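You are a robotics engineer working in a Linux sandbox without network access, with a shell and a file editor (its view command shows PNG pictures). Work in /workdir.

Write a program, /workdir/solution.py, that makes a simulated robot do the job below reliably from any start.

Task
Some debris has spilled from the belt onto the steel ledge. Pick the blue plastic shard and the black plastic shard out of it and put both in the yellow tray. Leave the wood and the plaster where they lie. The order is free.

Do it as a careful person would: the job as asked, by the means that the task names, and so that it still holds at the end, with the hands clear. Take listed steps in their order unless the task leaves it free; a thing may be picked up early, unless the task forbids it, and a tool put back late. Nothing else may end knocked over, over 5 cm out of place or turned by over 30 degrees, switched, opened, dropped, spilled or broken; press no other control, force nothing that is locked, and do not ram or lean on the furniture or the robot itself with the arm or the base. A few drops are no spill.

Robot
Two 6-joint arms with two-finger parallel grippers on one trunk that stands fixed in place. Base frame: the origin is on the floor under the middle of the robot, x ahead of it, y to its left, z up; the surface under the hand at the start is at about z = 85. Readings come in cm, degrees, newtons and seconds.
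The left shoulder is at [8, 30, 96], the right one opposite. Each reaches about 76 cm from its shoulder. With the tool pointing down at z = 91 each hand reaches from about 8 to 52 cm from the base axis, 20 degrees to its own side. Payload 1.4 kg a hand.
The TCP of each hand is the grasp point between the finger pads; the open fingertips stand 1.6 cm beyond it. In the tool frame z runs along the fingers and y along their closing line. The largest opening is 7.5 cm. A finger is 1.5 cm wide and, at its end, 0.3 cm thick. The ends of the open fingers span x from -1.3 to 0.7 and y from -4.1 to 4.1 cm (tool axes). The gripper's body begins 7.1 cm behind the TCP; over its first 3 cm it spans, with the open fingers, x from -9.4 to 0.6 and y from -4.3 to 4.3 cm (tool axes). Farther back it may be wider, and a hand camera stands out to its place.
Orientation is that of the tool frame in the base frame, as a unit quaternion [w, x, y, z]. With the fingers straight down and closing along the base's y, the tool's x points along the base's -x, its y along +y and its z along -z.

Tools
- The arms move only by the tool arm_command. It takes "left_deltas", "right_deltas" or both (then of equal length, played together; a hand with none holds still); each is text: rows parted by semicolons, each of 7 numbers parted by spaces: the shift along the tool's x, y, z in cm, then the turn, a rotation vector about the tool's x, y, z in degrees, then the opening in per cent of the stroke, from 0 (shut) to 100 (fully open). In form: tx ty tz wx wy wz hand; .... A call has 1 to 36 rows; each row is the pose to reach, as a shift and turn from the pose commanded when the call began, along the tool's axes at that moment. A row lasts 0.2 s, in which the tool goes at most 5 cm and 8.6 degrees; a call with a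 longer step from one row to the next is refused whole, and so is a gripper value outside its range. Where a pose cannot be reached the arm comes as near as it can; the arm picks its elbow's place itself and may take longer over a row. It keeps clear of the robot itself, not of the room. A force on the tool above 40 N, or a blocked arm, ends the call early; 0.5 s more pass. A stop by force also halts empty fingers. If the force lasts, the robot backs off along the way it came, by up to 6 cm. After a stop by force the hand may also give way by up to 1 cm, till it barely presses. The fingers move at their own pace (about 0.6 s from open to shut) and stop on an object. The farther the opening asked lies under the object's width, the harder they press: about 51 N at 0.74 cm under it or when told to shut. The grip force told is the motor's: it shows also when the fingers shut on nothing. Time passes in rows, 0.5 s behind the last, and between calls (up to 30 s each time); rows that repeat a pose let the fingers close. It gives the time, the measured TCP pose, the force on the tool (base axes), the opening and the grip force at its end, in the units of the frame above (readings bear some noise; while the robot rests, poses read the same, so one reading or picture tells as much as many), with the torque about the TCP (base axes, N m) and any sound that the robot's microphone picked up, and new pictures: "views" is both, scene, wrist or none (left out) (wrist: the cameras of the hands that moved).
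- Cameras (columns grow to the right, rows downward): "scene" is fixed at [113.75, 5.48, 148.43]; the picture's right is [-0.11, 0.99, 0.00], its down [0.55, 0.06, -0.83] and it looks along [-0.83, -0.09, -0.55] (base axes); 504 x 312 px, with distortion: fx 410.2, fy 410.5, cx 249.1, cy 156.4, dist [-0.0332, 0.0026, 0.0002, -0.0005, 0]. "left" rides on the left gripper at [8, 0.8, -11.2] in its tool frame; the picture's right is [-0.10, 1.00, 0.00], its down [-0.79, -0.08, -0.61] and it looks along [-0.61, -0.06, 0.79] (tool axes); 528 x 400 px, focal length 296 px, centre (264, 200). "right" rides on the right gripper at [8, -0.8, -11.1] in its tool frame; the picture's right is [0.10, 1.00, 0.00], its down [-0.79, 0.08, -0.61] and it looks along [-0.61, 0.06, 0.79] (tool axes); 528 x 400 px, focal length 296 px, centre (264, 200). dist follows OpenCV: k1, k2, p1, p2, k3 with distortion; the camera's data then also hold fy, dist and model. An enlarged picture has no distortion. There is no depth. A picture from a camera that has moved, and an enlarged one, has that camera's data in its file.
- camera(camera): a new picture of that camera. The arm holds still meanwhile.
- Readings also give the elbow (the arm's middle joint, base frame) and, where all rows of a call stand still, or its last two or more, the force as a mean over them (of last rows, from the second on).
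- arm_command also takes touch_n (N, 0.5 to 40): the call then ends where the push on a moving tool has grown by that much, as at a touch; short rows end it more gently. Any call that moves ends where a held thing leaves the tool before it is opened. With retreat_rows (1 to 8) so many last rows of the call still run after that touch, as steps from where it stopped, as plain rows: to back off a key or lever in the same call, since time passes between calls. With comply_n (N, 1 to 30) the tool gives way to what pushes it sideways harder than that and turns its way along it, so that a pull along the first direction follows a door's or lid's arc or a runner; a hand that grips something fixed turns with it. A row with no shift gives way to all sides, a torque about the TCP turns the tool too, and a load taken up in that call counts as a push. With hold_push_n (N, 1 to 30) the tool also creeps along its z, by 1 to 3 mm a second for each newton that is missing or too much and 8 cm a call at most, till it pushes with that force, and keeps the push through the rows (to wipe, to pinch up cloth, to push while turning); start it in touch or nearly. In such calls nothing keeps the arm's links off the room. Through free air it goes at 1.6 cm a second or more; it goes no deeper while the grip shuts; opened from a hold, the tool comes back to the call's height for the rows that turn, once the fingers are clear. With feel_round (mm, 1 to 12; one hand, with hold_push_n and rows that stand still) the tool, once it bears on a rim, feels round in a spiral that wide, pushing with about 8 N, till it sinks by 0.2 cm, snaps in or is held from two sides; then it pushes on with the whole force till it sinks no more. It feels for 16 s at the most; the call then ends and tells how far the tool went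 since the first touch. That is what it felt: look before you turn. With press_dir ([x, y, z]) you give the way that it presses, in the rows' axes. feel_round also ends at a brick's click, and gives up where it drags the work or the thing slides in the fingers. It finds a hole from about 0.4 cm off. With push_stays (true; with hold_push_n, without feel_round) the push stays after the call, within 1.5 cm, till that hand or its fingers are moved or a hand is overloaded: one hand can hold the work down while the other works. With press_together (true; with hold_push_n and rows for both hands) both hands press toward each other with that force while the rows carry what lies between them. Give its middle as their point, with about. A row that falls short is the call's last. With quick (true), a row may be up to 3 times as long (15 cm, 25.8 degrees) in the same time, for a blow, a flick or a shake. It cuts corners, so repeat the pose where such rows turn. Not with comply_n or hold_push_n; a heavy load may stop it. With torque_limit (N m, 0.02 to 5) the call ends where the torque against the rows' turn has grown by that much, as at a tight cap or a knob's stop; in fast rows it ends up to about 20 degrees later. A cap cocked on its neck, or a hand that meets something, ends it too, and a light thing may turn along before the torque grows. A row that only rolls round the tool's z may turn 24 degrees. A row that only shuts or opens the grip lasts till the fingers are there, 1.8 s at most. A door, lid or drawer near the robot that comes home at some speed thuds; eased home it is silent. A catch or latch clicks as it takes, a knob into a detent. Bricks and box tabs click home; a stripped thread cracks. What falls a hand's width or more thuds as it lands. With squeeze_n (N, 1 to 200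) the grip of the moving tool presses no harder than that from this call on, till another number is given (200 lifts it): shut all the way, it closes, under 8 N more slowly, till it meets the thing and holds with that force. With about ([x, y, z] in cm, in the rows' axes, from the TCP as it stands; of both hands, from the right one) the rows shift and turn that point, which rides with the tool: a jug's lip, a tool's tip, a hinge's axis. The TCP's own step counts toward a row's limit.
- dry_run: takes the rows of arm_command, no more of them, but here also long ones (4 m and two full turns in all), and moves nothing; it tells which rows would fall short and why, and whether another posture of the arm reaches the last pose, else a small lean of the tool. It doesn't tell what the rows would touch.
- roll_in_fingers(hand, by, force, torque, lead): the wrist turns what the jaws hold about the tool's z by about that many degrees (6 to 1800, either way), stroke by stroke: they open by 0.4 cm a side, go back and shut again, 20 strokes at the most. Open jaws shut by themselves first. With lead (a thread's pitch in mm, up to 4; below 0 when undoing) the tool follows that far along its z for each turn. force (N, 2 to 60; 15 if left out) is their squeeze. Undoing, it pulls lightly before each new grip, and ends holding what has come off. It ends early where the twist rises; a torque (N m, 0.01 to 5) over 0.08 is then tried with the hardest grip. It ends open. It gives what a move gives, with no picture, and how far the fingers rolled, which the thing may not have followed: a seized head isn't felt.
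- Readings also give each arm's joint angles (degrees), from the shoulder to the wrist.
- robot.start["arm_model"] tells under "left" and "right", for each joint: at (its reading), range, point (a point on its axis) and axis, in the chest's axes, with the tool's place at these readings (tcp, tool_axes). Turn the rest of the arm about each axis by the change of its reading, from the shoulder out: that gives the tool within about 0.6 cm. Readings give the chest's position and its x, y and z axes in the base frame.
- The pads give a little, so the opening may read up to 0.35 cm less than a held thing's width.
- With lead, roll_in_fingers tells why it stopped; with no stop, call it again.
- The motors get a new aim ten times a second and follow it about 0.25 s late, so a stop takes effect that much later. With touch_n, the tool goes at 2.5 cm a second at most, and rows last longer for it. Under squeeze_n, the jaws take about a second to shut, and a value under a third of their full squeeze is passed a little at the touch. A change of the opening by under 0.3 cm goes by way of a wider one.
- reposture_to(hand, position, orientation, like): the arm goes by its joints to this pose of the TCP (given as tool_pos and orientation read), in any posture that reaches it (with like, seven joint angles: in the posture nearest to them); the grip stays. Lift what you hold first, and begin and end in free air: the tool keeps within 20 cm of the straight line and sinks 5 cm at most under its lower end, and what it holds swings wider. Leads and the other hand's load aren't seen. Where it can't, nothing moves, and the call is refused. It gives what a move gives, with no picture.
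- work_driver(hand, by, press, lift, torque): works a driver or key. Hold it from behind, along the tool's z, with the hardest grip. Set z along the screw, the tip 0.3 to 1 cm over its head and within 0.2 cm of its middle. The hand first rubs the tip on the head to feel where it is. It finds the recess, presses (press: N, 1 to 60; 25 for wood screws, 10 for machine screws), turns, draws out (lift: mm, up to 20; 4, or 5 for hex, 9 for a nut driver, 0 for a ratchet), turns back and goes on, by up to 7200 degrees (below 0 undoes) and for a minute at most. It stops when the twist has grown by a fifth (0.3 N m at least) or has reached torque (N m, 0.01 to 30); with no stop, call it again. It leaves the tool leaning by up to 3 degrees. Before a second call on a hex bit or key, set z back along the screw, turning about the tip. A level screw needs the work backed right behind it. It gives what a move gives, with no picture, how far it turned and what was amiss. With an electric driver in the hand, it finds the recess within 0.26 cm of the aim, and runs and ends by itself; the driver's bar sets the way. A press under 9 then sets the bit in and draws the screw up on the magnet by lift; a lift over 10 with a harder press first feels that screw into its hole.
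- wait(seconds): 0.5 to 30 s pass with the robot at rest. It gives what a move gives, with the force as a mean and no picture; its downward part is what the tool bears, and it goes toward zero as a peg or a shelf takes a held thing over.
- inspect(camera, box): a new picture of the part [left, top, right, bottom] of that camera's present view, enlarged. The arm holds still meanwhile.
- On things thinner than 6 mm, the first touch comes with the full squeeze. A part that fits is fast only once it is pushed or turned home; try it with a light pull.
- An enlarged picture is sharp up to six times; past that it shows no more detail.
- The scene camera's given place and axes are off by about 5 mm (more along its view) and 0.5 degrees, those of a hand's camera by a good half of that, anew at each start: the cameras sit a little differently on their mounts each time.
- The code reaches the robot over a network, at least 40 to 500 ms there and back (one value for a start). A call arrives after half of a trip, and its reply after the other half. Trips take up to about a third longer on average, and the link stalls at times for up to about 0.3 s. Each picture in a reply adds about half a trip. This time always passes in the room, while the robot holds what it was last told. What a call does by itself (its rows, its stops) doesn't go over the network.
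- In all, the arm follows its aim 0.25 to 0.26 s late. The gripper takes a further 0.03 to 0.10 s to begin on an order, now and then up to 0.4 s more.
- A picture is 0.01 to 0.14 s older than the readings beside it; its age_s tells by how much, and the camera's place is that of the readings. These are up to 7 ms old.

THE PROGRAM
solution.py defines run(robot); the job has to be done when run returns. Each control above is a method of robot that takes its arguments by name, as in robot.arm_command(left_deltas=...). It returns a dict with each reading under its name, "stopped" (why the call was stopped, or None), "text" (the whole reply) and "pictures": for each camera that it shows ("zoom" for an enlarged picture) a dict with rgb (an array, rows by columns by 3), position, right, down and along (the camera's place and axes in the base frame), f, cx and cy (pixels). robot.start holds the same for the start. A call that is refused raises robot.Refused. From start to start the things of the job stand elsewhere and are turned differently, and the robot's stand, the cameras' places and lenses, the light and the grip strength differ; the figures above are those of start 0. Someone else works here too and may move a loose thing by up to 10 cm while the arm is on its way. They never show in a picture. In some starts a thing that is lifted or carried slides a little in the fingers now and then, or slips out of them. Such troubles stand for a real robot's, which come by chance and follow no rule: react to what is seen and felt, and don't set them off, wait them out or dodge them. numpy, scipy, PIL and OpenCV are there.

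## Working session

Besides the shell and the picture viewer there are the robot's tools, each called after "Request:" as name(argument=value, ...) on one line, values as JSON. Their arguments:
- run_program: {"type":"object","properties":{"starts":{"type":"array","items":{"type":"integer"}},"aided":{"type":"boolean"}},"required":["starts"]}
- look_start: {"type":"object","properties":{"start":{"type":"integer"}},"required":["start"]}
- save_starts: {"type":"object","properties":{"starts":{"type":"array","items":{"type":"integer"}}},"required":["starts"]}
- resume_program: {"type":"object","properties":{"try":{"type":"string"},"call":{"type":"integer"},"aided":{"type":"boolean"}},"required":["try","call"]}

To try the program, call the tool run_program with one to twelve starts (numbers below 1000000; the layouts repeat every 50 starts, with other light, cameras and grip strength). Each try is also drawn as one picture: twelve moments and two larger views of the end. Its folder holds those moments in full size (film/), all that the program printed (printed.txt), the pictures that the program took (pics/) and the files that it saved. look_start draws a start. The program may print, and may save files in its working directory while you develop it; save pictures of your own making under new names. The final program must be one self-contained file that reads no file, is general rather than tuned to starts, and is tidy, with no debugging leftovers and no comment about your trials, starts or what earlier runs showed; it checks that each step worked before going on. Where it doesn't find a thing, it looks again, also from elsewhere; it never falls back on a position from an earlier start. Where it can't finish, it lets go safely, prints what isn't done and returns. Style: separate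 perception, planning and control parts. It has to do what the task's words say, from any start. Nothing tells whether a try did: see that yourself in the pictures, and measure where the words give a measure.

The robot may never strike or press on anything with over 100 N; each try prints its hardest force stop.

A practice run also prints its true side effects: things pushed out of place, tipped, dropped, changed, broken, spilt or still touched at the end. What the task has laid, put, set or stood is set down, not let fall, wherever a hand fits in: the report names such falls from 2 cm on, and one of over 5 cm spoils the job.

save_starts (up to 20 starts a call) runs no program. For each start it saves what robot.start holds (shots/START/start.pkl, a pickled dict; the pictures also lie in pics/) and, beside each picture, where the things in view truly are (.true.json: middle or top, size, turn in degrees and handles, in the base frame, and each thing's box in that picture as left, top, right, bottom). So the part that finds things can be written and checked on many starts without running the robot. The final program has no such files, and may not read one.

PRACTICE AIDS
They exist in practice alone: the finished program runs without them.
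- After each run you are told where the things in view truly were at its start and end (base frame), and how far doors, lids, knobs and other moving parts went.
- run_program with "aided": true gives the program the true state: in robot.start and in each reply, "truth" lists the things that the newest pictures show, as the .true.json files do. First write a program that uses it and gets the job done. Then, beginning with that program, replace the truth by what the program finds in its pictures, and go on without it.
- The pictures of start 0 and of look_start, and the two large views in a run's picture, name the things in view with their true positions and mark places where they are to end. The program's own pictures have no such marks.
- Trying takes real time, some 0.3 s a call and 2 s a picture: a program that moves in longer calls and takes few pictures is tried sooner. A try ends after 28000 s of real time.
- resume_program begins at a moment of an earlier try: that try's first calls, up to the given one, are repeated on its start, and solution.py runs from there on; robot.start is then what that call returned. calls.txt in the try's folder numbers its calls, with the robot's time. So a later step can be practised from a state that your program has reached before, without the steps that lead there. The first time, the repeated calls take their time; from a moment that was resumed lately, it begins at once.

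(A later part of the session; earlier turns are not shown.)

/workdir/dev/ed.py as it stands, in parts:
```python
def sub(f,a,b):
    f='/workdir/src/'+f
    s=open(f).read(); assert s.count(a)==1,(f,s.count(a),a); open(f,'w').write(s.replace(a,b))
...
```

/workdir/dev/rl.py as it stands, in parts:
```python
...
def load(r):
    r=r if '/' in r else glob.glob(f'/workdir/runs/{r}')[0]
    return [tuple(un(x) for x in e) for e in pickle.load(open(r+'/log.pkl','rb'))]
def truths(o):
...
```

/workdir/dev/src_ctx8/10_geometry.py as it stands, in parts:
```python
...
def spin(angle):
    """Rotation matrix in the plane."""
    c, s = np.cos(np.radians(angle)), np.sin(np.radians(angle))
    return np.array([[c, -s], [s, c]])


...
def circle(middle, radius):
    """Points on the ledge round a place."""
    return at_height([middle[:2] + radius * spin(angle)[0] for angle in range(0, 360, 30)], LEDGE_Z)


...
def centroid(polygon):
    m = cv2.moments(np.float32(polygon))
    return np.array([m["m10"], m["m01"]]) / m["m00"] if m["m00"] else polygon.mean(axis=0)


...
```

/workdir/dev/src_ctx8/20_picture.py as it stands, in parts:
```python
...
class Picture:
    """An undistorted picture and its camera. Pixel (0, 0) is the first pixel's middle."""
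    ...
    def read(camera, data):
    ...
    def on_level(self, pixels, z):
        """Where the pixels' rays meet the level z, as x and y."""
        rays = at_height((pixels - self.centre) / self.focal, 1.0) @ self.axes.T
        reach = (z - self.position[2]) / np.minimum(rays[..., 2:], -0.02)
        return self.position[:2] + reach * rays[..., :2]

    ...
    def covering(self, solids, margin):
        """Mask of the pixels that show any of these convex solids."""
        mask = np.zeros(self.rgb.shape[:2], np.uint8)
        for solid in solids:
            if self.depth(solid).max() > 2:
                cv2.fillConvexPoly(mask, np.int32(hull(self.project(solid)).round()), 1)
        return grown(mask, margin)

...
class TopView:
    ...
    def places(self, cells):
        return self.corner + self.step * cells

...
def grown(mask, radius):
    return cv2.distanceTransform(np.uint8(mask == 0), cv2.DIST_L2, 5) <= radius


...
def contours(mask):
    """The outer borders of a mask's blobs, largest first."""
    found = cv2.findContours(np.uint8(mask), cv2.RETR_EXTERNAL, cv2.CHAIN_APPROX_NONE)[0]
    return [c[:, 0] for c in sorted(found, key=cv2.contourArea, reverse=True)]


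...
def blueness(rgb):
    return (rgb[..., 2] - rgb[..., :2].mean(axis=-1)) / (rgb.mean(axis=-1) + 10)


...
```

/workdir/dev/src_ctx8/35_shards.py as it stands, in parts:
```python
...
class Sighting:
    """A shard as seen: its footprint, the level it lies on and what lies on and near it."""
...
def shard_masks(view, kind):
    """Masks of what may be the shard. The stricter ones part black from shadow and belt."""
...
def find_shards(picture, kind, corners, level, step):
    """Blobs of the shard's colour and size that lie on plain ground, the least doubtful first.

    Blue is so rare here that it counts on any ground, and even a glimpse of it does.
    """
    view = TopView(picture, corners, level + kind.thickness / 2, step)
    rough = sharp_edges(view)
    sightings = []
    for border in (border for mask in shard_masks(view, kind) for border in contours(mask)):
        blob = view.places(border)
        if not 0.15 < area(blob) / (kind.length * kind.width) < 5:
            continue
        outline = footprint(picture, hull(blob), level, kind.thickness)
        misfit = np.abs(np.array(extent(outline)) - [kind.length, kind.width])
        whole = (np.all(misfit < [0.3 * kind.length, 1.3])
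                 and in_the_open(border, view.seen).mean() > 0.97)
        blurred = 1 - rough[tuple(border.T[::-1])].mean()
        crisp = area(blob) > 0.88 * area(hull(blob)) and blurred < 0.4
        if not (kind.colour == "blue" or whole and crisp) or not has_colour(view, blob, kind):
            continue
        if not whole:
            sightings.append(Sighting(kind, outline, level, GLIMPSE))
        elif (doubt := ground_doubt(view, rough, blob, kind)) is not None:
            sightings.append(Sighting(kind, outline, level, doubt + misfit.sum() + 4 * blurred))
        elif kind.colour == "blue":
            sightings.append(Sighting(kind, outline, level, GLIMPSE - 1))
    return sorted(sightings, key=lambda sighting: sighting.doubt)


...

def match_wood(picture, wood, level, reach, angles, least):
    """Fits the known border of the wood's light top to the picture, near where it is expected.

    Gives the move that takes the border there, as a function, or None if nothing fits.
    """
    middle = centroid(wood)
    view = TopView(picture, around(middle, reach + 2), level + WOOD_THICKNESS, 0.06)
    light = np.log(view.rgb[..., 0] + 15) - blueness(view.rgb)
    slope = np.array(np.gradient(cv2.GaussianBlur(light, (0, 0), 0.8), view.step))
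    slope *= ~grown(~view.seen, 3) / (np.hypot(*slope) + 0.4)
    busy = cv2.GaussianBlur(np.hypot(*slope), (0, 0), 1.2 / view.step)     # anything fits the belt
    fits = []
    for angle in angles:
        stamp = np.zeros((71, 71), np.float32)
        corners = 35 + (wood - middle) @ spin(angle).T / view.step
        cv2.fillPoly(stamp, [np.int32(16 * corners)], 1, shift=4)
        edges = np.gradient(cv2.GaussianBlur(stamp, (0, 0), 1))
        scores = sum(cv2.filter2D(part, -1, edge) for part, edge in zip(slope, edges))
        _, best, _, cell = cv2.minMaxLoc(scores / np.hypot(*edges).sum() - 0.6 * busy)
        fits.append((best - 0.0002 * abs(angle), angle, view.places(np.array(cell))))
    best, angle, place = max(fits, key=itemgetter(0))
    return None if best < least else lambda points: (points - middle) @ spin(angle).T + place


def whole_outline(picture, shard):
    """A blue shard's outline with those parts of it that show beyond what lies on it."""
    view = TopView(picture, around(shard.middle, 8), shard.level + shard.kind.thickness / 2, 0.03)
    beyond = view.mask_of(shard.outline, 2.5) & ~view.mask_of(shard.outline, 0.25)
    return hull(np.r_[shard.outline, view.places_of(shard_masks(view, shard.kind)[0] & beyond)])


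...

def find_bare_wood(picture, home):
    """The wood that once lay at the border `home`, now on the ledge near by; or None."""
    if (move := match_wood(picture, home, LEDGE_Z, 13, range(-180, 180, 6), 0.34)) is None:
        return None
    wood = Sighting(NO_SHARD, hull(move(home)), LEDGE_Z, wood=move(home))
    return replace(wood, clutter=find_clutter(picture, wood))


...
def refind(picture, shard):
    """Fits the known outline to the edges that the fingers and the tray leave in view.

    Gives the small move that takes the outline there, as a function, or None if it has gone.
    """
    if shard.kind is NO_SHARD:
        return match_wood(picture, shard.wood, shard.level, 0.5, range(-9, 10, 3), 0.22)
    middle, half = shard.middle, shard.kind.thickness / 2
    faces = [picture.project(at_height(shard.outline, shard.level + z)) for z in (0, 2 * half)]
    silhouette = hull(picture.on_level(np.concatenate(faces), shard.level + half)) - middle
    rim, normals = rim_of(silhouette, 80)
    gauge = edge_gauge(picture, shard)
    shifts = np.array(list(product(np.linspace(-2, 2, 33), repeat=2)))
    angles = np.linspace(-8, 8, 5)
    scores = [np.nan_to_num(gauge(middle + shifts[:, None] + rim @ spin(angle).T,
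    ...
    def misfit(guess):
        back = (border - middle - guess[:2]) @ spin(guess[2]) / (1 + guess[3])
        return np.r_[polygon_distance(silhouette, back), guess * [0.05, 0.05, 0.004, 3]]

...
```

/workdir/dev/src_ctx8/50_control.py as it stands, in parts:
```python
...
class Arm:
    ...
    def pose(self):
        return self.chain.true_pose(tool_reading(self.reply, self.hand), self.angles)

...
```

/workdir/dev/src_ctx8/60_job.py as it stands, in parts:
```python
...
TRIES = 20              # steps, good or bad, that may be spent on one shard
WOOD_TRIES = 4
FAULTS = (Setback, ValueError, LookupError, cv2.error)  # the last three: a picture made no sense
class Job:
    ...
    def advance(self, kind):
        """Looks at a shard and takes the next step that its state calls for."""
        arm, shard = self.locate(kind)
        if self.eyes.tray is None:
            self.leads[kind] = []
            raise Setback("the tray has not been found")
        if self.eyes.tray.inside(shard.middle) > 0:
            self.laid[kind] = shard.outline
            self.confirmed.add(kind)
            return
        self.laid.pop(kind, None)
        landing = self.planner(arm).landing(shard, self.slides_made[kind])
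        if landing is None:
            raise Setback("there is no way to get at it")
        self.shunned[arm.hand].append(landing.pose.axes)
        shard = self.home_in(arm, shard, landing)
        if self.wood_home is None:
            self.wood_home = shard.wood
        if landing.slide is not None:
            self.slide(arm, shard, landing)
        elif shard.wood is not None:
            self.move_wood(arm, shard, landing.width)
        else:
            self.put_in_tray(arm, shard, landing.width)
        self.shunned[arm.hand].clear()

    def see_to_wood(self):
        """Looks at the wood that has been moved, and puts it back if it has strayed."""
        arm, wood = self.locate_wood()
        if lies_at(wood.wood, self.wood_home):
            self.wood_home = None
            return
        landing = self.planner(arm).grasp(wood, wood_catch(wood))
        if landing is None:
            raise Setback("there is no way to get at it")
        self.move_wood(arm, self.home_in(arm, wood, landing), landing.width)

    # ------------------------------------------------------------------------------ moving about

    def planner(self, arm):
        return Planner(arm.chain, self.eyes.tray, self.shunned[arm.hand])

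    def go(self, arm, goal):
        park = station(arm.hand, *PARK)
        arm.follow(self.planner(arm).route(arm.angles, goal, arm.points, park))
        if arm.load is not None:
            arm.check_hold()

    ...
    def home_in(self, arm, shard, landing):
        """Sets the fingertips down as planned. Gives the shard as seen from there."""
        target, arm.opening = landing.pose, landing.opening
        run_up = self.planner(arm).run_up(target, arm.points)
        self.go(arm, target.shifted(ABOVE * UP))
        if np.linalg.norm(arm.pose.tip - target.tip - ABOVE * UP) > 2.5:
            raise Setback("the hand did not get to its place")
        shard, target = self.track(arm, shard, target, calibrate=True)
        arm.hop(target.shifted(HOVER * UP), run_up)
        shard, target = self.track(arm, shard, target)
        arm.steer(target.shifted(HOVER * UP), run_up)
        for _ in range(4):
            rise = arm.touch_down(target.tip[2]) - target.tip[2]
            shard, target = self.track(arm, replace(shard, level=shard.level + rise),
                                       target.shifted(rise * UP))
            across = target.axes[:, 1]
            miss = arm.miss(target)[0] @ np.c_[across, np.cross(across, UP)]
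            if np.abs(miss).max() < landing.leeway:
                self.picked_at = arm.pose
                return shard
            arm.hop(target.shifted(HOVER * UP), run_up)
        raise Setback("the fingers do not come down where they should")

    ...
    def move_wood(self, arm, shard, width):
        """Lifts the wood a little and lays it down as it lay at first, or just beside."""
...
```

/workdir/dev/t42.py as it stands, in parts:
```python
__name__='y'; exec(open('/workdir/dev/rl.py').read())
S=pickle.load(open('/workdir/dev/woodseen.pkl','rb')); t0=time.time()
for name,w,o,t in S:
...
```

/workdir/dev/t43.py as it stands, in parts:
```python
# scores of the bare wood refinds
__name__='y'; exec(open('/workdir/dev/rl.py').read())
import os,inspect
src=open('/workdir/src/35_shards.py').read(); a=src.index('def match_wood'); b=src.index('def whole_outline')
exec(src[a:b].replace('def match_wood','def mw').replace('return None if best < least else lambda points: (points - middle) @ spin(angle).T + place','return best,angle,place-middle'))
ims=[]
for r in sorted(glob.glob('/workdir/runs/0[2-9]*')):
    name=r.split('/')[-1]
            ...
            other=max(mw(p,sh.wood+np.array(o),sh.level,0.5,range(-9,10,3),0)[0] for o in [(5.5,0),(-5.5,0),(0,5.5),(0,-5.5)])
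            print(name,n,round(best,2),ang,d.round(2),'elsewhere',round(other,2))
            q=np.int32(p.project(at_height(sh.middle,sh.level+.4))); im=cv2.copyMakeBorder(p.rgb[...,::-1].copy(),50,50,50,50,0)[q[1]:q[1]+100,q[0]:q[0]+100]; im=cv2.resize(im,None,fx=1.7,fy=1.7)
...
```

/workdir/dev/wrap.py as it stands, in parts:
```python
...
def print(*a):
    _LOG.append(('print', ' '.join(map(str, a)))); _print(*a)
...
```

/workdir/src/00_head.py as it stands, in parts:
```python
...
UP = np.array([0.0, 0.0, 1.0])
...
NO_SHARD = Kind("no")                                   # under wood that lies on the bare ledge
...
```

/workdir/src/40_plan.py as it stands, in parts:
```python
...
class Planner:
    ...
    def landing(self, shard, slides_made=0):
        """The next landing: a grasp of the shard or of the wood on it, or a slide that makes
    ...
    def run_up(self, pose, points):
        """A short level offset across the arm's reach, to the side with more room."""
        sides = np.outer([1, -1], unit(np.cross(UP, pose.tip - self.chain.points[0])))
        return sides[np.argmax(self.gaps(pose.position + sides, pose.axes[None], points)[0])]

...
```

View /workdir/dev/m1.png

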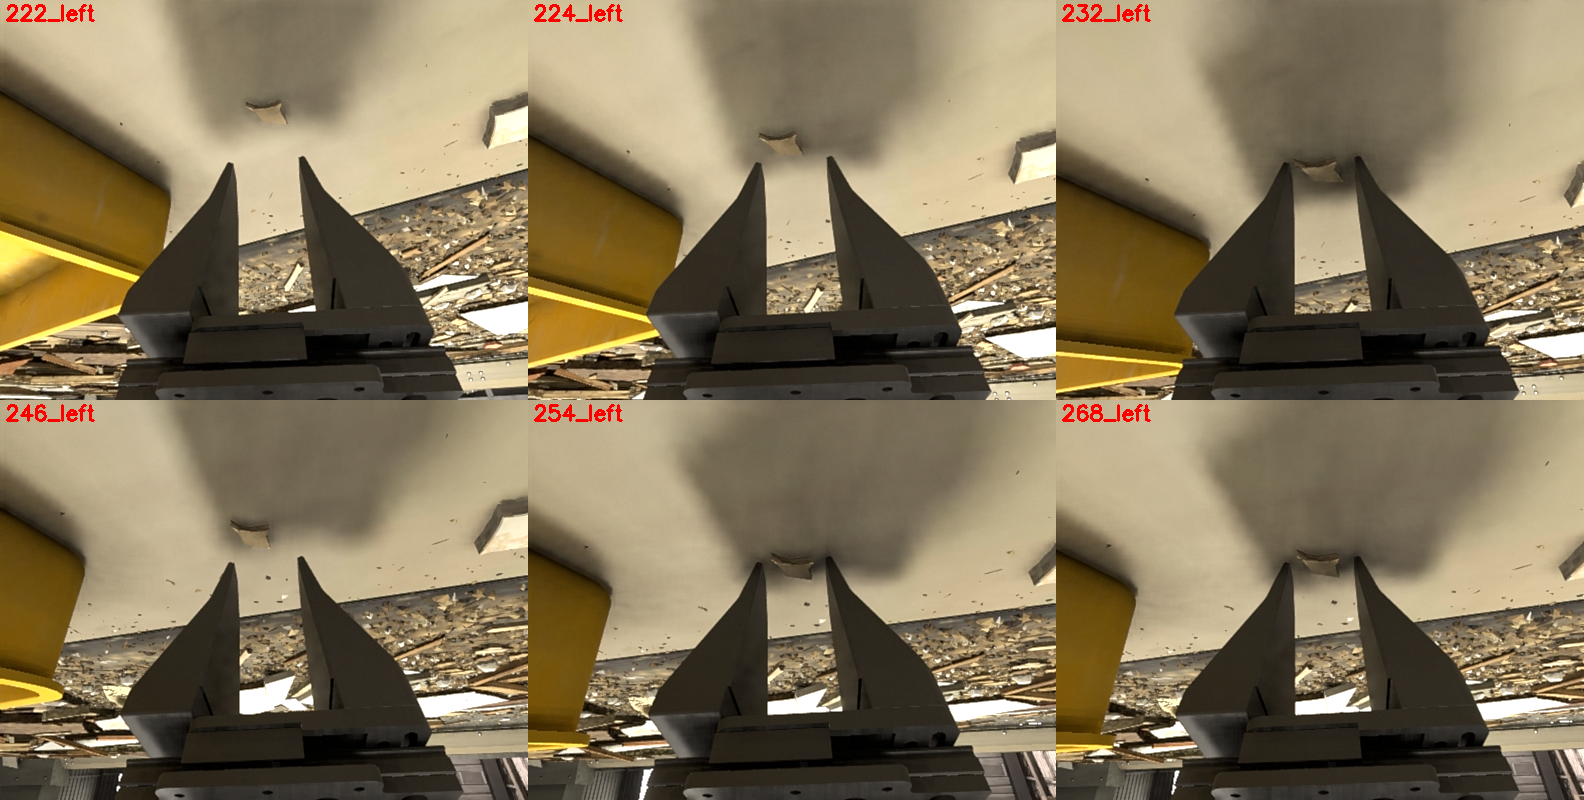

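```bash
cd /workdir; cat > dev/t44.py <<'EOF'
# weight of the tint in match_wood
__name__='y'; exec(open('/workdir/dev/rl.py').read())
import os
src=open('/workdir/src/35_shards.py').read(); a=src.index('def match_wood'); b=src.index('def whole_outline')
import re
code=src[a:b].replace('def match_wood','def mw').replace('return None if best < least else lambda points: (points - middle) @ spin(angle).T + place','return best,angle,place-middle')
code=re.sub(r'- (\d \* )?blueness','- WT * blueness',code); exec(code)
f='/workdir/dev/barewood.pkl'
if not os.path.exists(f):
    Cs=[]
    for r in sorted(glob.glob('/workdir/runs/0[2-9]*')):
        name=r.split('/')[-1]
        if not os.path.exists(r+'/log.pkl') or name<'025': continue
        for e in load(r):
            if e[0]=='call': n=e[4]
            if e[0]=='refind' and e[1][1].kind is NO_SHARD: Cs.append(('re',name,n,_:=vars(e[1][0]),e[1][1].wood,e[1][1].level))
            if e[0]=='find_bare_wood' and e[2] is not None: Cs.append(('find',name,n,vars(e[1][0]),e[2].wood,85))
    w=pickle.load(open('/workdir/dev/woodseen.pkl','rb'))[-4][1]; WT=3
    for n,px in ((222,(266,112)),(224,(252,144)),(232,(262,170)),(246,(251,134)),(254,(265,166)),(268,(262,164))):
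        d=json.load(open(f'/workdir/runs/030_start36/pics/{n}_left.json')); d['rgb']=cv2.imread(f'/workdir/runs/030_start36/pics/{n}_left.png')[...,::-1]
        p=Picture.read('left',d); m=np.zeros((400,528),np.uint8)
        for poly in ([(228,158),(236,160),(242,400),(100,400),(120,300)],[(297,152),(308,155),(440,320),(440,400),(298,400)]): cv2.fillPoly(m,[np.int32(poly)],1)
        p=replace(p,hidden=grown(m,4)); c=p.on_level(np.array(px,float),85.4); w0=w-centroid(w)+c
        best,ang,dd=mw(p,w0,85,0.5,range(-180,180,6),0); print(n,round(best,2),ang,dd.round(2))
        Cs.append(('re','030_36',n,vars(p),(w0-c)@spin(ang).T+c+dd,85))
    pickle.dump(Cs,open(f,'wb'))
Cs=pickle.load(open(f,'rb'))
for WT in (1,2,3,5):
    R=[];O=[];F=[];G=[]
    for k,name,n,d,w,lev in Cs:
        p=Picture(**d)
        if k=='re':
            R.append(mw(p,w,lev,0.5,range(-9,10,3),0)[0]); O.append(max(mw(p,w+np.array(o),lev,0.5,range(-9,10,3),0)[0] for o in [(5.5,0),(-5.5,0),(0,5.5),(0,-5.5)]))
        else:
            F.append(mw(p,w,lev,0.5,range(-9,10,3),0)[0])
            hid=p.hidden|p.covering([np.r_[circle(centroid(w),1.8),circle(centroid(w),1.8)+.5*UP]],2)
            G.append(mw(replace(p,hidden=hid),w,lev,13,range(-180,180,12),0)[0])
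    print(WT,'refind',np.round(sorted(R)[:8],2),'last',np.round(R[-6:],2),'elsewhere',np.round(sorted(O)[-4:],2)); print('   find',np.round(sorted(F)[:6],2),'false',np.round(sorted(G)[-6:],2),len(F),flush=True)
EOF
python3 dev/t44.py
```

```text
222 0.48 -36 [0.32 0.08]
224 0.48 -36 [0.26 0.14]
232 0.41 -36 [0.32 0.08]
246 0.44 -36 [0.38 0.08]
254 0.23 -30 [-0.04 -0.04]
268 0.28 -36 [0.32 0.14]
1 refind [0.18 0.23 0.27 0.34 0.37 0.4  0.41 0.42] last [0.42 0.44 0.41 0.4  0.18 0.27] elsewhere [0.1  0.11 0.12 0.13]
   find [0.42 0.42 0.43 0.44 0.45 0.45] false [0.24 0.24 0.24 0.26 0.26 0.27] 31
2 refind [0.21 0.28 0.31 0.42 0.42 0.44 0.47 0.47] last [0.47 0.48 0.42 0.44 0.21 0.28] elsewhere [0.12 0.13 0.13 0.15]
   find [0.44 0.46 0.47 0.47 0.5  0.5 ] false [0.26 0.27 0.27 0.29 0.29 0.3 ] 31
3 refind [0.24 0.3  0.37 0.42 0.45 0.47 0.48 0.49] last [0.5  0.49 0.42 0.45 0.24 0.3 ] elsewhere [0.13 0.13 0.15 0.16]
   find [0.44 0.46 0.47 0.5  0.5  0.53] false [0.27 0.29 0.3  0.3  0.31 0.32] 31
5 refind [0.27 0.3  0.36 0.38 0.42 0.46 0.48 0.49] last [0.5  0.46 0.36 0.42 0.27 0.3 ] elsewhere [0.13 0.16 0.17 0.18]
   find [0.41 0.44 0.45 0.49 0.49 0.5 ] false [0.28 0.29 0.3  0.31 0.32 0.32] 31
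```

```bash
cd /workdir; cat > /tmp/e1.py <<'EOF'
exec(open('/workdir/dev/ed.py').read())
sub('35_shards.py','light = np.log(view.rgb[..., 0] + 15) - blueness(view.rgb)','light = np.log(view.rgb[..., 0] + 15) - 2 * blueness(view.rgb)')
sub('35_shards.py',"range(-180, 180, 6), 0.34)","range(-180, 180, 6), 0.36)")
sub('35_shards.py',"range(-9, 10, 3), 0.22)","range(-9, 10, 3), 0.16)")
sub('35_shards.py',"""    for border in (border for mask in shard_masks(view, kind) for border in contours(mask)):
        blob = view.places(border)
""","""    for strictness, border in ((k, border) for k, mask in enumerate(shard_masks(view, kind))
                               for border in contours(mask)):
        blob = view.places(border)
""")
sub('35_shards.py',"""            sightings.append(Sighting(kind, outline, level, doubt + misfit.sum() + 4 * blurred))
""","""            doubt += misfit.sum() + 4 * blurred + 0.4 * strictness
            sightings.append(Sighting(kind, outline, level, doubt))
""")
sub('60_job.py',"""        self.shunned[arm.hand].append(landing.pose.axes)
        shard = self.home_in""","""        shard = self.home_in""")
sub('60_job.py',"""        self.move_wood(arm, self.home_in(arm, wood, landing), landing.width)
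""","""        self.move_wood(arm, self.home_in(arm, wood, landing), landing.width)
        self.shunned[arm.hand].clear()
""")
sub('60_job.py',"""        run_up = self.planner(arm).run_up(target, arm.points)
        self.go(arm, target""","""        run_up = self.planner(arm).run_up(target, arm.points)
        self.shunned[arm.hand].append(target.axes)      # till the step has worked
        self.go(arm, target""")
sub('60_job.py',"WOOD_TRIES = 4","WOOD_TRIES = 5")
EOF
python3 /tmp/e1.py; grep -n '.\{101,\}' src/*.py; dev/build.sh
```

```text
1978 solution.py
```

Request:
run_program(starts=[35,36,85,86,135,136], aided=true)

```text
start 35: the program ran to its end; ended at 379 s after 126 calls; force stops 0; side effects: none; picture: runs/032_start35/film.png
truly, at the start (base frame, cm): plastic shard middle [55.5, 22.1, 85.1], turned -140.0 degrees; plastic tray middle [46.9, -6.0, 88.7], turned -92.0 degrees; plastic shard middle [64.8, -26.9, 85.4], turned 98.0 degrees; chipboard chip middle [45.0, -30.8, 85.4], turned -90.0 degrees; pine stick middle [44.0, 36.0, 85.4], turned -50.0 degrees; pine splinter middle [53.7, 21.1, 85.5], turned -147.0 degrees; plywood chip middle [59.0, -33.9, 85.6], turned -90.0 degrees; small plasterboard piece middle [59.0, 39.0, 85.4], turned -90.0 degrees; pine splinter middle [74.9, 45.7, 85.2], turned -90.0 degrees; weathered splinter middle [77.0, -39.3, 86.5], turned -117.0 degrees; weathered offcut middle [78.9, -21.8, 85.7], turned -136.0 degrees; chipboard piece middle [79.7, -38.3, 85.6], turned -66.0 degrees; chipboard chip middle [74.8, -53.8, 86.8], turned -130.0 degrees
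truly, at the end (base frame, cm): plastic shard middle [45.3, 2.8, 85.5], turned 153.0 degrees; plastic tray middle [46.8, -6.2, 88.7], turned -92.0 degrees; plastic shard middle [64.9, -26.9, 85.4], turned 98.0 degrees; plywood chip middle [59.0, -33.9, 85.6], turned -90.0 degrees; weathered offcut middle [78.9, -21.8, 85.7], turned -136.0 degrees; chipboard chip middle [45.0, -30.8, 85.4], turned -90.0 degrees; weathered splinter middle [77.0, -39.3, 86.5], turned -117.0 degrees; plaster lump middle [79.1, -21.0, 86.9], turned -62.0 degrees; pine splinter middle [80.8, -25.2, 86.7], turned -158.0 degrees; chipboard piece middle [79.7, -38.3, 85.6], turned -66.0 degrees; weathered splinter middle [83.2, -24.8, 86.8], turned -99.0 degrees; pine stick middle [44.0, 36.0, 85.4], turned -50.0 degrees; pine splinter middle [80.8, -40.5, 86.5], turned -127.0 degrees; plaster lump middle [80.1, -15.0, 86.9], turned -149.0 degrees; chipboard chip middle [85.7, -34.4, 89.0], turned -71.0 degrees; plaster lump middle [79.8, -9.0, 85.5], turned -158.0 degrees
black shard: it is no longer where it was
black shard: there is no way to get at it
black shard: it is no longer where it was
black shard: it is no longer where it was
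black shard: it is no longer where it was
black shard: it is no longer where it was
Traceback (most recent call last):
  File "solution.py", line 1677, in attempt
    step(*arguments)
    ~~~~^^^^^^^^^^^^
  File "solution.py", line 1706, in advance
    shard = self.home_in(arm, shard, landing)
  File "solution.py", line 1958, in g
    _LOG.append(('>' + name, _plain(what(s, *a)))); return f(s, *a, **k)
                                                           ~^^^^^^^^^^^^
  File "solution.py", line 1863, in home_in
    shard, target = self.track(arm, shard, target, calibrate=True)
                    ~~~~~~~~~~^^^^^^^^^^^^^^^^^^^^^^^^^^^^^^^^^^^^
  File "solution.py", line 1849, in track
    raise Setback("it is no longer where it was")
<run_path>.Setback: it is no longer where it was

During handling of the above exception, another exception occurred:

Traceback (most recent call last):
  File "solution.py", line 1975, in run
    try: _run(_Proxy(robot))
         ~~~~^^^^^^^^^^^^^^^
  File "solution.py", line 1928, in run
    Job(robot).run()
    ~~~~~~~~~~~~~~^^
  File "solution.py", line 1666, in run
    self.attempt(f"{kind.colour} shard", self.advance, kind)
    ~~~~~~~~~~~~^^^^^^^^^^^^^^^^^^^^^^^^^^^^^^^^^^^^^^^^^^^^
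  File "solution.py", line 1680, in attempt
    self.free_hands()
    ~~~~~~~~~~~~~~~^^
  File "solution.py", line 1971, in _fh
    if s.bad > 5: raise RuntimeError('dev: too many setbacks')
                  ^^^^^^^^^^^^^^^^^^^^^^^^^^^^^^^^^^^^^^^^^^^^
RuntimeError: dev: too many setbacks

start 36: the program ran to its end; ended at 537 s after 188 calls; force stops 0; side effects: none; picture: runs/032_start36/film.png
truly, at the start (base frame, cm): plastic shard middle [60.9, 29.1, 85.1], turned -98.0 degrees; plastic tray middle [52.0, 0.0, 88.7], turned 100.0 degrees; plastic shard middle [58.7, -32.6, 85.4], turned 80.0 degrees; chipboard chip middle [50.0, -25.8, 85.4], turned -90.0 degrees; pine stick middle [49.0, 41.0, 85.4], turned -50.0 degrees; pine splinter middle [60.3, 27.2, 85.5], turned -105.0 degrees; plywood chip middle [64.0, -28.9, 85.6], turned -90.0 degrees; small plasterboard piece middle [64.0, 44.0, 85.4], turned -90.0 degrees; pine splinter middle [80.7, 27.8, 85.3], turned -48.0 degrees; pine splinter middle [80.8, 20.0, 85.3], turned -34.0 degrees; weathered splinter middle [82.0, -34.3, 86.5], turned -117.0 degrees; chipboard chip middle [79.8, -48.8, 86.8], turned -130.0 degrees; pine splinter middle [79.9, 50.7, 85.2], turned -90.0 degrees
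truly, at the end (base frame, cm): plastic shard middle [49.4, 9.2, 85.5], turned -108.0 degrees; plastic tray middle [51.9, 0.1, 88.7], turned 100.0 degrees; plastic shard middle [49.8, -8.9, 85.8], turned -151.0 degrees; pine stick middle [49.0, 41.0, 85.4], turned -50.0 degrees; chipboard chip middle [50.0, -25.8, 85.4], turned -90.0 degrees; small plasterboard piece middle [64.0, 44.0, 85.4], turned -90.0 degrees; pine splinter middle [61.0, 28.0, 85.2], turned -114.0 degrees; plywood chip middle [64.0, -28.9, 85.6], turned -90.0 degrees; emergency stop middle [50.0, 81.5, 94.1], slid to 0.0 (shut 0.0, open 0.8)
truly, parts that move: emergency stop slides from 0 (shut) to 8 (open) mm: 0 at the start, 0 to 0 on the way, 0 at the end
the black shard lies in the tray
the blue shard lies in the tray

start 85: the program ran to its end; ended at 752 s after 268 calls; force stops 0; side effects: none; picture: runs/032_start85/film.png
truly, at the start (base frame, cm): plastic shard middle [55.5, 22.1, 85.1], turned -140.0 degrees; plastic tray middle [46.9, -6.0, 88.7], turned -92.0 degrees; plastic shard middle [64.8, -26.9, 85.4], turned 98.0 degrees; chipboard chip middle [45.0, -30.8, 85.4], turned -90.0 degrees; pine stick middle [44.0, 36.0, 85.4], turned -50.0 degrees; pine splinter middle [53.7, 21.1, 85.5], turned -147.0 degrees; plywood chip middle [59.0, -33.9, 85.6], turned -90.0 degrees; small plasterboard piece middle [59.0, 39.0, 85.4], turned -90.0 degrees; pine splinter middle [76.2, 28.8, 85.2], turned -66.0 degrees; pine splinter middle [75.7, 22.8, 85.3], turned -48.0 degrees; pine splinter middle [74.9, 45.7, 85.2], turned -90.0 degrees; pine splinter middle [75.8, 15.0, 85.3], turned -34.0 degrees; weathered offcut middle [78.9, -21.8, 85.7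], turned -136.0 degrees; pine splinter middle [80.4, 33.0, 85.2], turned -38.0 degrees; chipboard chip middle [74.8, -53.8, 86.8], turned -130.0 degrees; pine splinter middle [81.1, 42.7, 85.3], turned -95.0 degrees
truly, at the end (base frame, cm): plastic shard middle [42.9, 2.9, 85.5], turned 149.0 degrees; plastic tray middle [46.7, -6.2, 88.7], turned -92.0 degrees; plastic shard middle [45.8, -11.7, 85.8], turned -64.0 degrees; pine stick middle [44.0, 36.0, 85.4], turned -50.0 degrees; chipboard chip middle [45.0, -30.8, 85.4], turned -90.0 degrees; small plasterboard piece middle [59.0, 39.0, 85.4], turned -90.0 degrees; plywood chip middle [59.0, -33.9, 85.6], turned -90.0 degrees; pine splinter middle [52.7, 18.6, 85.2], turned -152.0 degrees
truly, parts that move: emergency stop slides from 0 (shut) to 8 (open) mm: 0 at the start, 0 to 0 on the way, 0 at the end
black shard: it is not to be seen
black shard: it is not to be seen
black shard: it is not to be seen
black shard: it is not to be seen
the black shard lies in the tray
the blue shard lies in the tray

start 86: the program ran to its end; ended at 536 s after 193 calls; force stops 0; side effects: none; picture: runs/032_start86/film.png
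truly, at the start (base frame, cm): plastic shard middle [60.9, 29.1, 85.1], turned -98.0 degrees; plastic tray middle [52.0, 0.0, 88.7], turned 100.0 degrees; plastic shard middle [58.7, -32.6, 85.4], turned 80.0 degrees; chipboard chip middle [50.0, -25.8, 85.4], turned -90.0 degrees; pine stick middle [49.0, 41.0, 85.4], turned -50.0 degrees; plywood chip middle [64.0, -28.9, 85.6], turned -90.0 degrees; small plasterboard piece middle [64.0, 44.0, 85.4], turned -90.0 degrees; pine splinter middle [80.7, 27.8, 85.3], turned -48.0 degrees; pine splinter middle [80.8, 20.0, 85.3], turned -34.0 degrees; weathered splinter middle [82.0, -34.3, 86.5], turned -117.0 degrees
truly, at the end (base frame, cm): plastic shard middle [48.4, 8.5, 85.5], turned 156.0 degrees; plastic tray middle [52.0, -0.1, 88.7], turned 100.0 degrees; plastic shard middle [50.0, -8.9, 85.8], turned -150.0 degrees; pine stick middle [49.0, 41.0, 85.4], turned -50.0 degrees; chipboard chip middle [50.0, -25.8, 85.4], turned -90.0 degrees; small plasterboard piece middle [64.0, 44.0, 85.4], turned -90.0 degrees; pine splinter middle [61.0, 28.0, 85.2], turned -109.0 degrees; plywood chip middle [64.0, -28.9, 85.6], turned -90.0 degrees; emergency stop middle [50.0, 81.5, 94.1], slid to 0.0 (shut 0.0, open 0.8)
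truly, parts that move: emergency stop slides from 0 (shut) to 8 (open) mm: 0 at the start, 0 to 0 on the way, 0 at the end
the black shard lies in the tray
the blue shard lies in the tray

start 135: the program ran to its end; ended at 556 s after 207 calls; force stops 0; side effects: none; picture: runs/032_start135/film.png
truly, at the start (base frame, cm): plastic shard middle [55.5, 22.1, 85.1], turned -140.0 degrees; plastic tray middle [46.9, -6.0, 88.7], turned -92.0 degrees; plastic shard middle [64.8, -26.9, 85.4], turned 98.0 degrees; chipboard chip middle [45.0, -30.8, 85.4], turned -90.0 degrees; pine stick middle [44.0, 36.0, 85.4], turned -50.0 degrees; pine splinter middle [53.7, 21.1, 85.5], turned -147.0 degrees; plywood chip middle [59.0, -33.9, 85.6], turned -90.0 degrees; pine splinter middle [75.7, 22.8, 85.3], turned -48.0 degrees; pine splinter middle [74.9, 45.7, 85.2], turned -90.0 degrees; weathered splinter middle [77.0, -39.3, 86.5], turned -117.0 degrees; pine splinter middle [75.8, 15.0, 85.3], turned -34.0 degrees; weathered offcut middle [78.9, -21.8, 85.7], turned -136.0 degrees; pine splinter middle [80.8, -25.2, 86.7], turned -158.0 degrees; chipboard piece middle [79.7, -38.3, 85.6], turned -66.0 degrees; chipboard chip middle [74.8, -53.8, 86.8], turned -130.0 degrees; pine splinter middle [80.8, -40.5, 86.5], turned -127.0 degrees
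truly, at the end (base frame, cm): plastic shard middle [43.0, 0.7, 85.5], turned 145.0 degrees; plastic tray middle [46.8, -6.2, 88.7], turned -92.0 degrees; plastic shard middle [46.3, -11.4, 85.8], turned -63.0 degrees; pine stick middle [44.0, 36.0, 85.4], turned -50.0 degrees; chipboard chip middle [45.0, -30.8, 85.4], turned -90.0 degrees; small plasterboard piece middle [59.0, 39.0, 85.4], turned -90.0 degrees; plywood chip middle [59.0, -33.9, 85.6], turned -90.0 degrees; pine splinter middle [55.2, 18.3, 85.2], turned -150.0 degrees
truly, parts that move: emergency stop slides from 0 (shut) to 8 (open) mm: 0 at the start, 0 to 0 on the way, 0 at the end
black shard: it is not to be seen
the black shard lies in the tray
the blue shard lies in the tray

start 136: the program ran to its end; ended at 481 s after 180 calls; force stops 0; side effects: none; picture: runs/032_start136/film.png
truly, at the start (base frame, cm): plastic shard middle [60.9, 29.1, 85.1], turned -98.0 degrees; plastic tray middle [52.0, 0.0, 88.7], turned 100.0 degrees; plastic shard middle [58.7, -32.6, 85.4], turned 80.0 degrees; chipboard chip middle [50.0, -25.8, 85.4], turned -90.0 degrees; pine stick middle [49.0, 41.0, 85.4], turned -50.0 degrees; plywood chip middle [64.0, -28.9, 85.6], turned -90.0 degrees; small plasterboard piece middle [64.0, 44.0, 85.4], turned -90.0 degrees; pine splinter middle [80.7, 27.8, 85.3], turned -48.0 degrees; pine splinter middle [80.8, 20.0, 85.3], turned -34.0 degrees
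truly, at the end (base frame, cm): plastic shard middle [49.8, 7.7, 85.5], turned -24.0 degrees; plastic tray middle [52.0, 0.0, 88.7], turned 100.0 degrees; plastic shard middle [50.6, -8.7, 85.8], turned -152.0 degrees; pine stick middle [49.0, 41.0, 85.4], turned -50.0 degrees; chipboard chip middle [50.0, -25.8, 85.4], turned -90.0 degrees; small plasterboard piece middle [64.0, 44.0, 85.4], turned -90.0 degrees; pine splinter middle [60.4, 27.6, 85.2], turned -115.0 degrees; plywood chip middle [64.0, -28.9, 85.6], turned -90.0 degrees; emergency stop middle [50.0, 81.5, 94.1], slid to 0.0 (shut 0.0, open 0.8)
truly, parts that move: emergency stop slides from 0 (shut) to 8 (open) mm: 0 at the start, 0 to 0 on the way, 0 at the end
the black shard lies in the tray
the blue shard lies in the tray
```

```bash
cd /workdir; python3 dev/rl.py 032_start35 0 60 -q | cut -c1-200
```

```text
   leads [array([ 65. , -26.4])] 17
   leads [array([56.5, 22.7])] 8
   study black (array([ 65.51, -26.83]), array([5.1, 2.1]), 5.2, False)
   GRASP [ 68.06 -28.28  85.  ] y-0p40 op 0.5 SLIDE[-3.5  0.2] cost 34.2 state [47.1 -5.8 88.3 -0.1  1.3 -4.7  0.2 -0.3  0.4 -3.9 -0.1  2.9  0.1  0.2  0.4]
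   refind None
   ('print', 'black shard: it is no longer where it was')
   study black (array([ 64.83, -26.81]), array([4.6, 2. ]), 4.7, False)
   ('print', 'black shard: there is no way to get at it')
   study black (array([ 65.71, -26.75]), array([4.7, 2.1]), 4.8, False)
   GRASP [ 66.18 -26.75  85.9 ] y30p40 op 0.5 SLIDE[-4.7 -0. ] cost 26.2 state [47.4 -5.8 88.3 -0.2  1.3 -4.6  0.3 -0.3  0.4 -4.2  0.1  3.   0.1  0.3  0.5]
   refind (array([-0.37, -0.01]), 4.9)
   refind (array([-0.52,  0.28]), -5.5)
   refind None
   ('print', 'black shard: it is no longer where it was')
   study black (array([ 65.72, -27.01]), array([5.4, 2.1]), 5.5, True)
   GRASP [ 63.33 -28.69  85.  ] y15p40 op 0.5 SLIDE[3.5 0.5] cost 35.9 state [47.4 -5.7 88.2 -0.2  1.3 -4.6  0.3 -0.3  0.4 -4.   0.1  3.1 -0.1  0.3  0.6]
   refind None
   ('print', 'black shard: it is no longer where it was')
   study blue (array([56.6 , 22.64]), array([7.8, 3.3]), 0.6, True)
   GRASP [57.38 23.42 85.3 ] y-0p24 op 0.5 SLIDE[-4.3 -0. ] cost 7.3 state [47.4 -5.7 88.2  0.4  0.8 -4.9  0.5  0.1  0.4 -3.7  0.2  3.1 -0.1  0.3  0.7]
   refind (array([-0.05,  0.36]), -0.5)
   refind (array([0.01, 0.  ]), 0.1)
   refind (array([-0.33,  0.05]), 0.1)
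```

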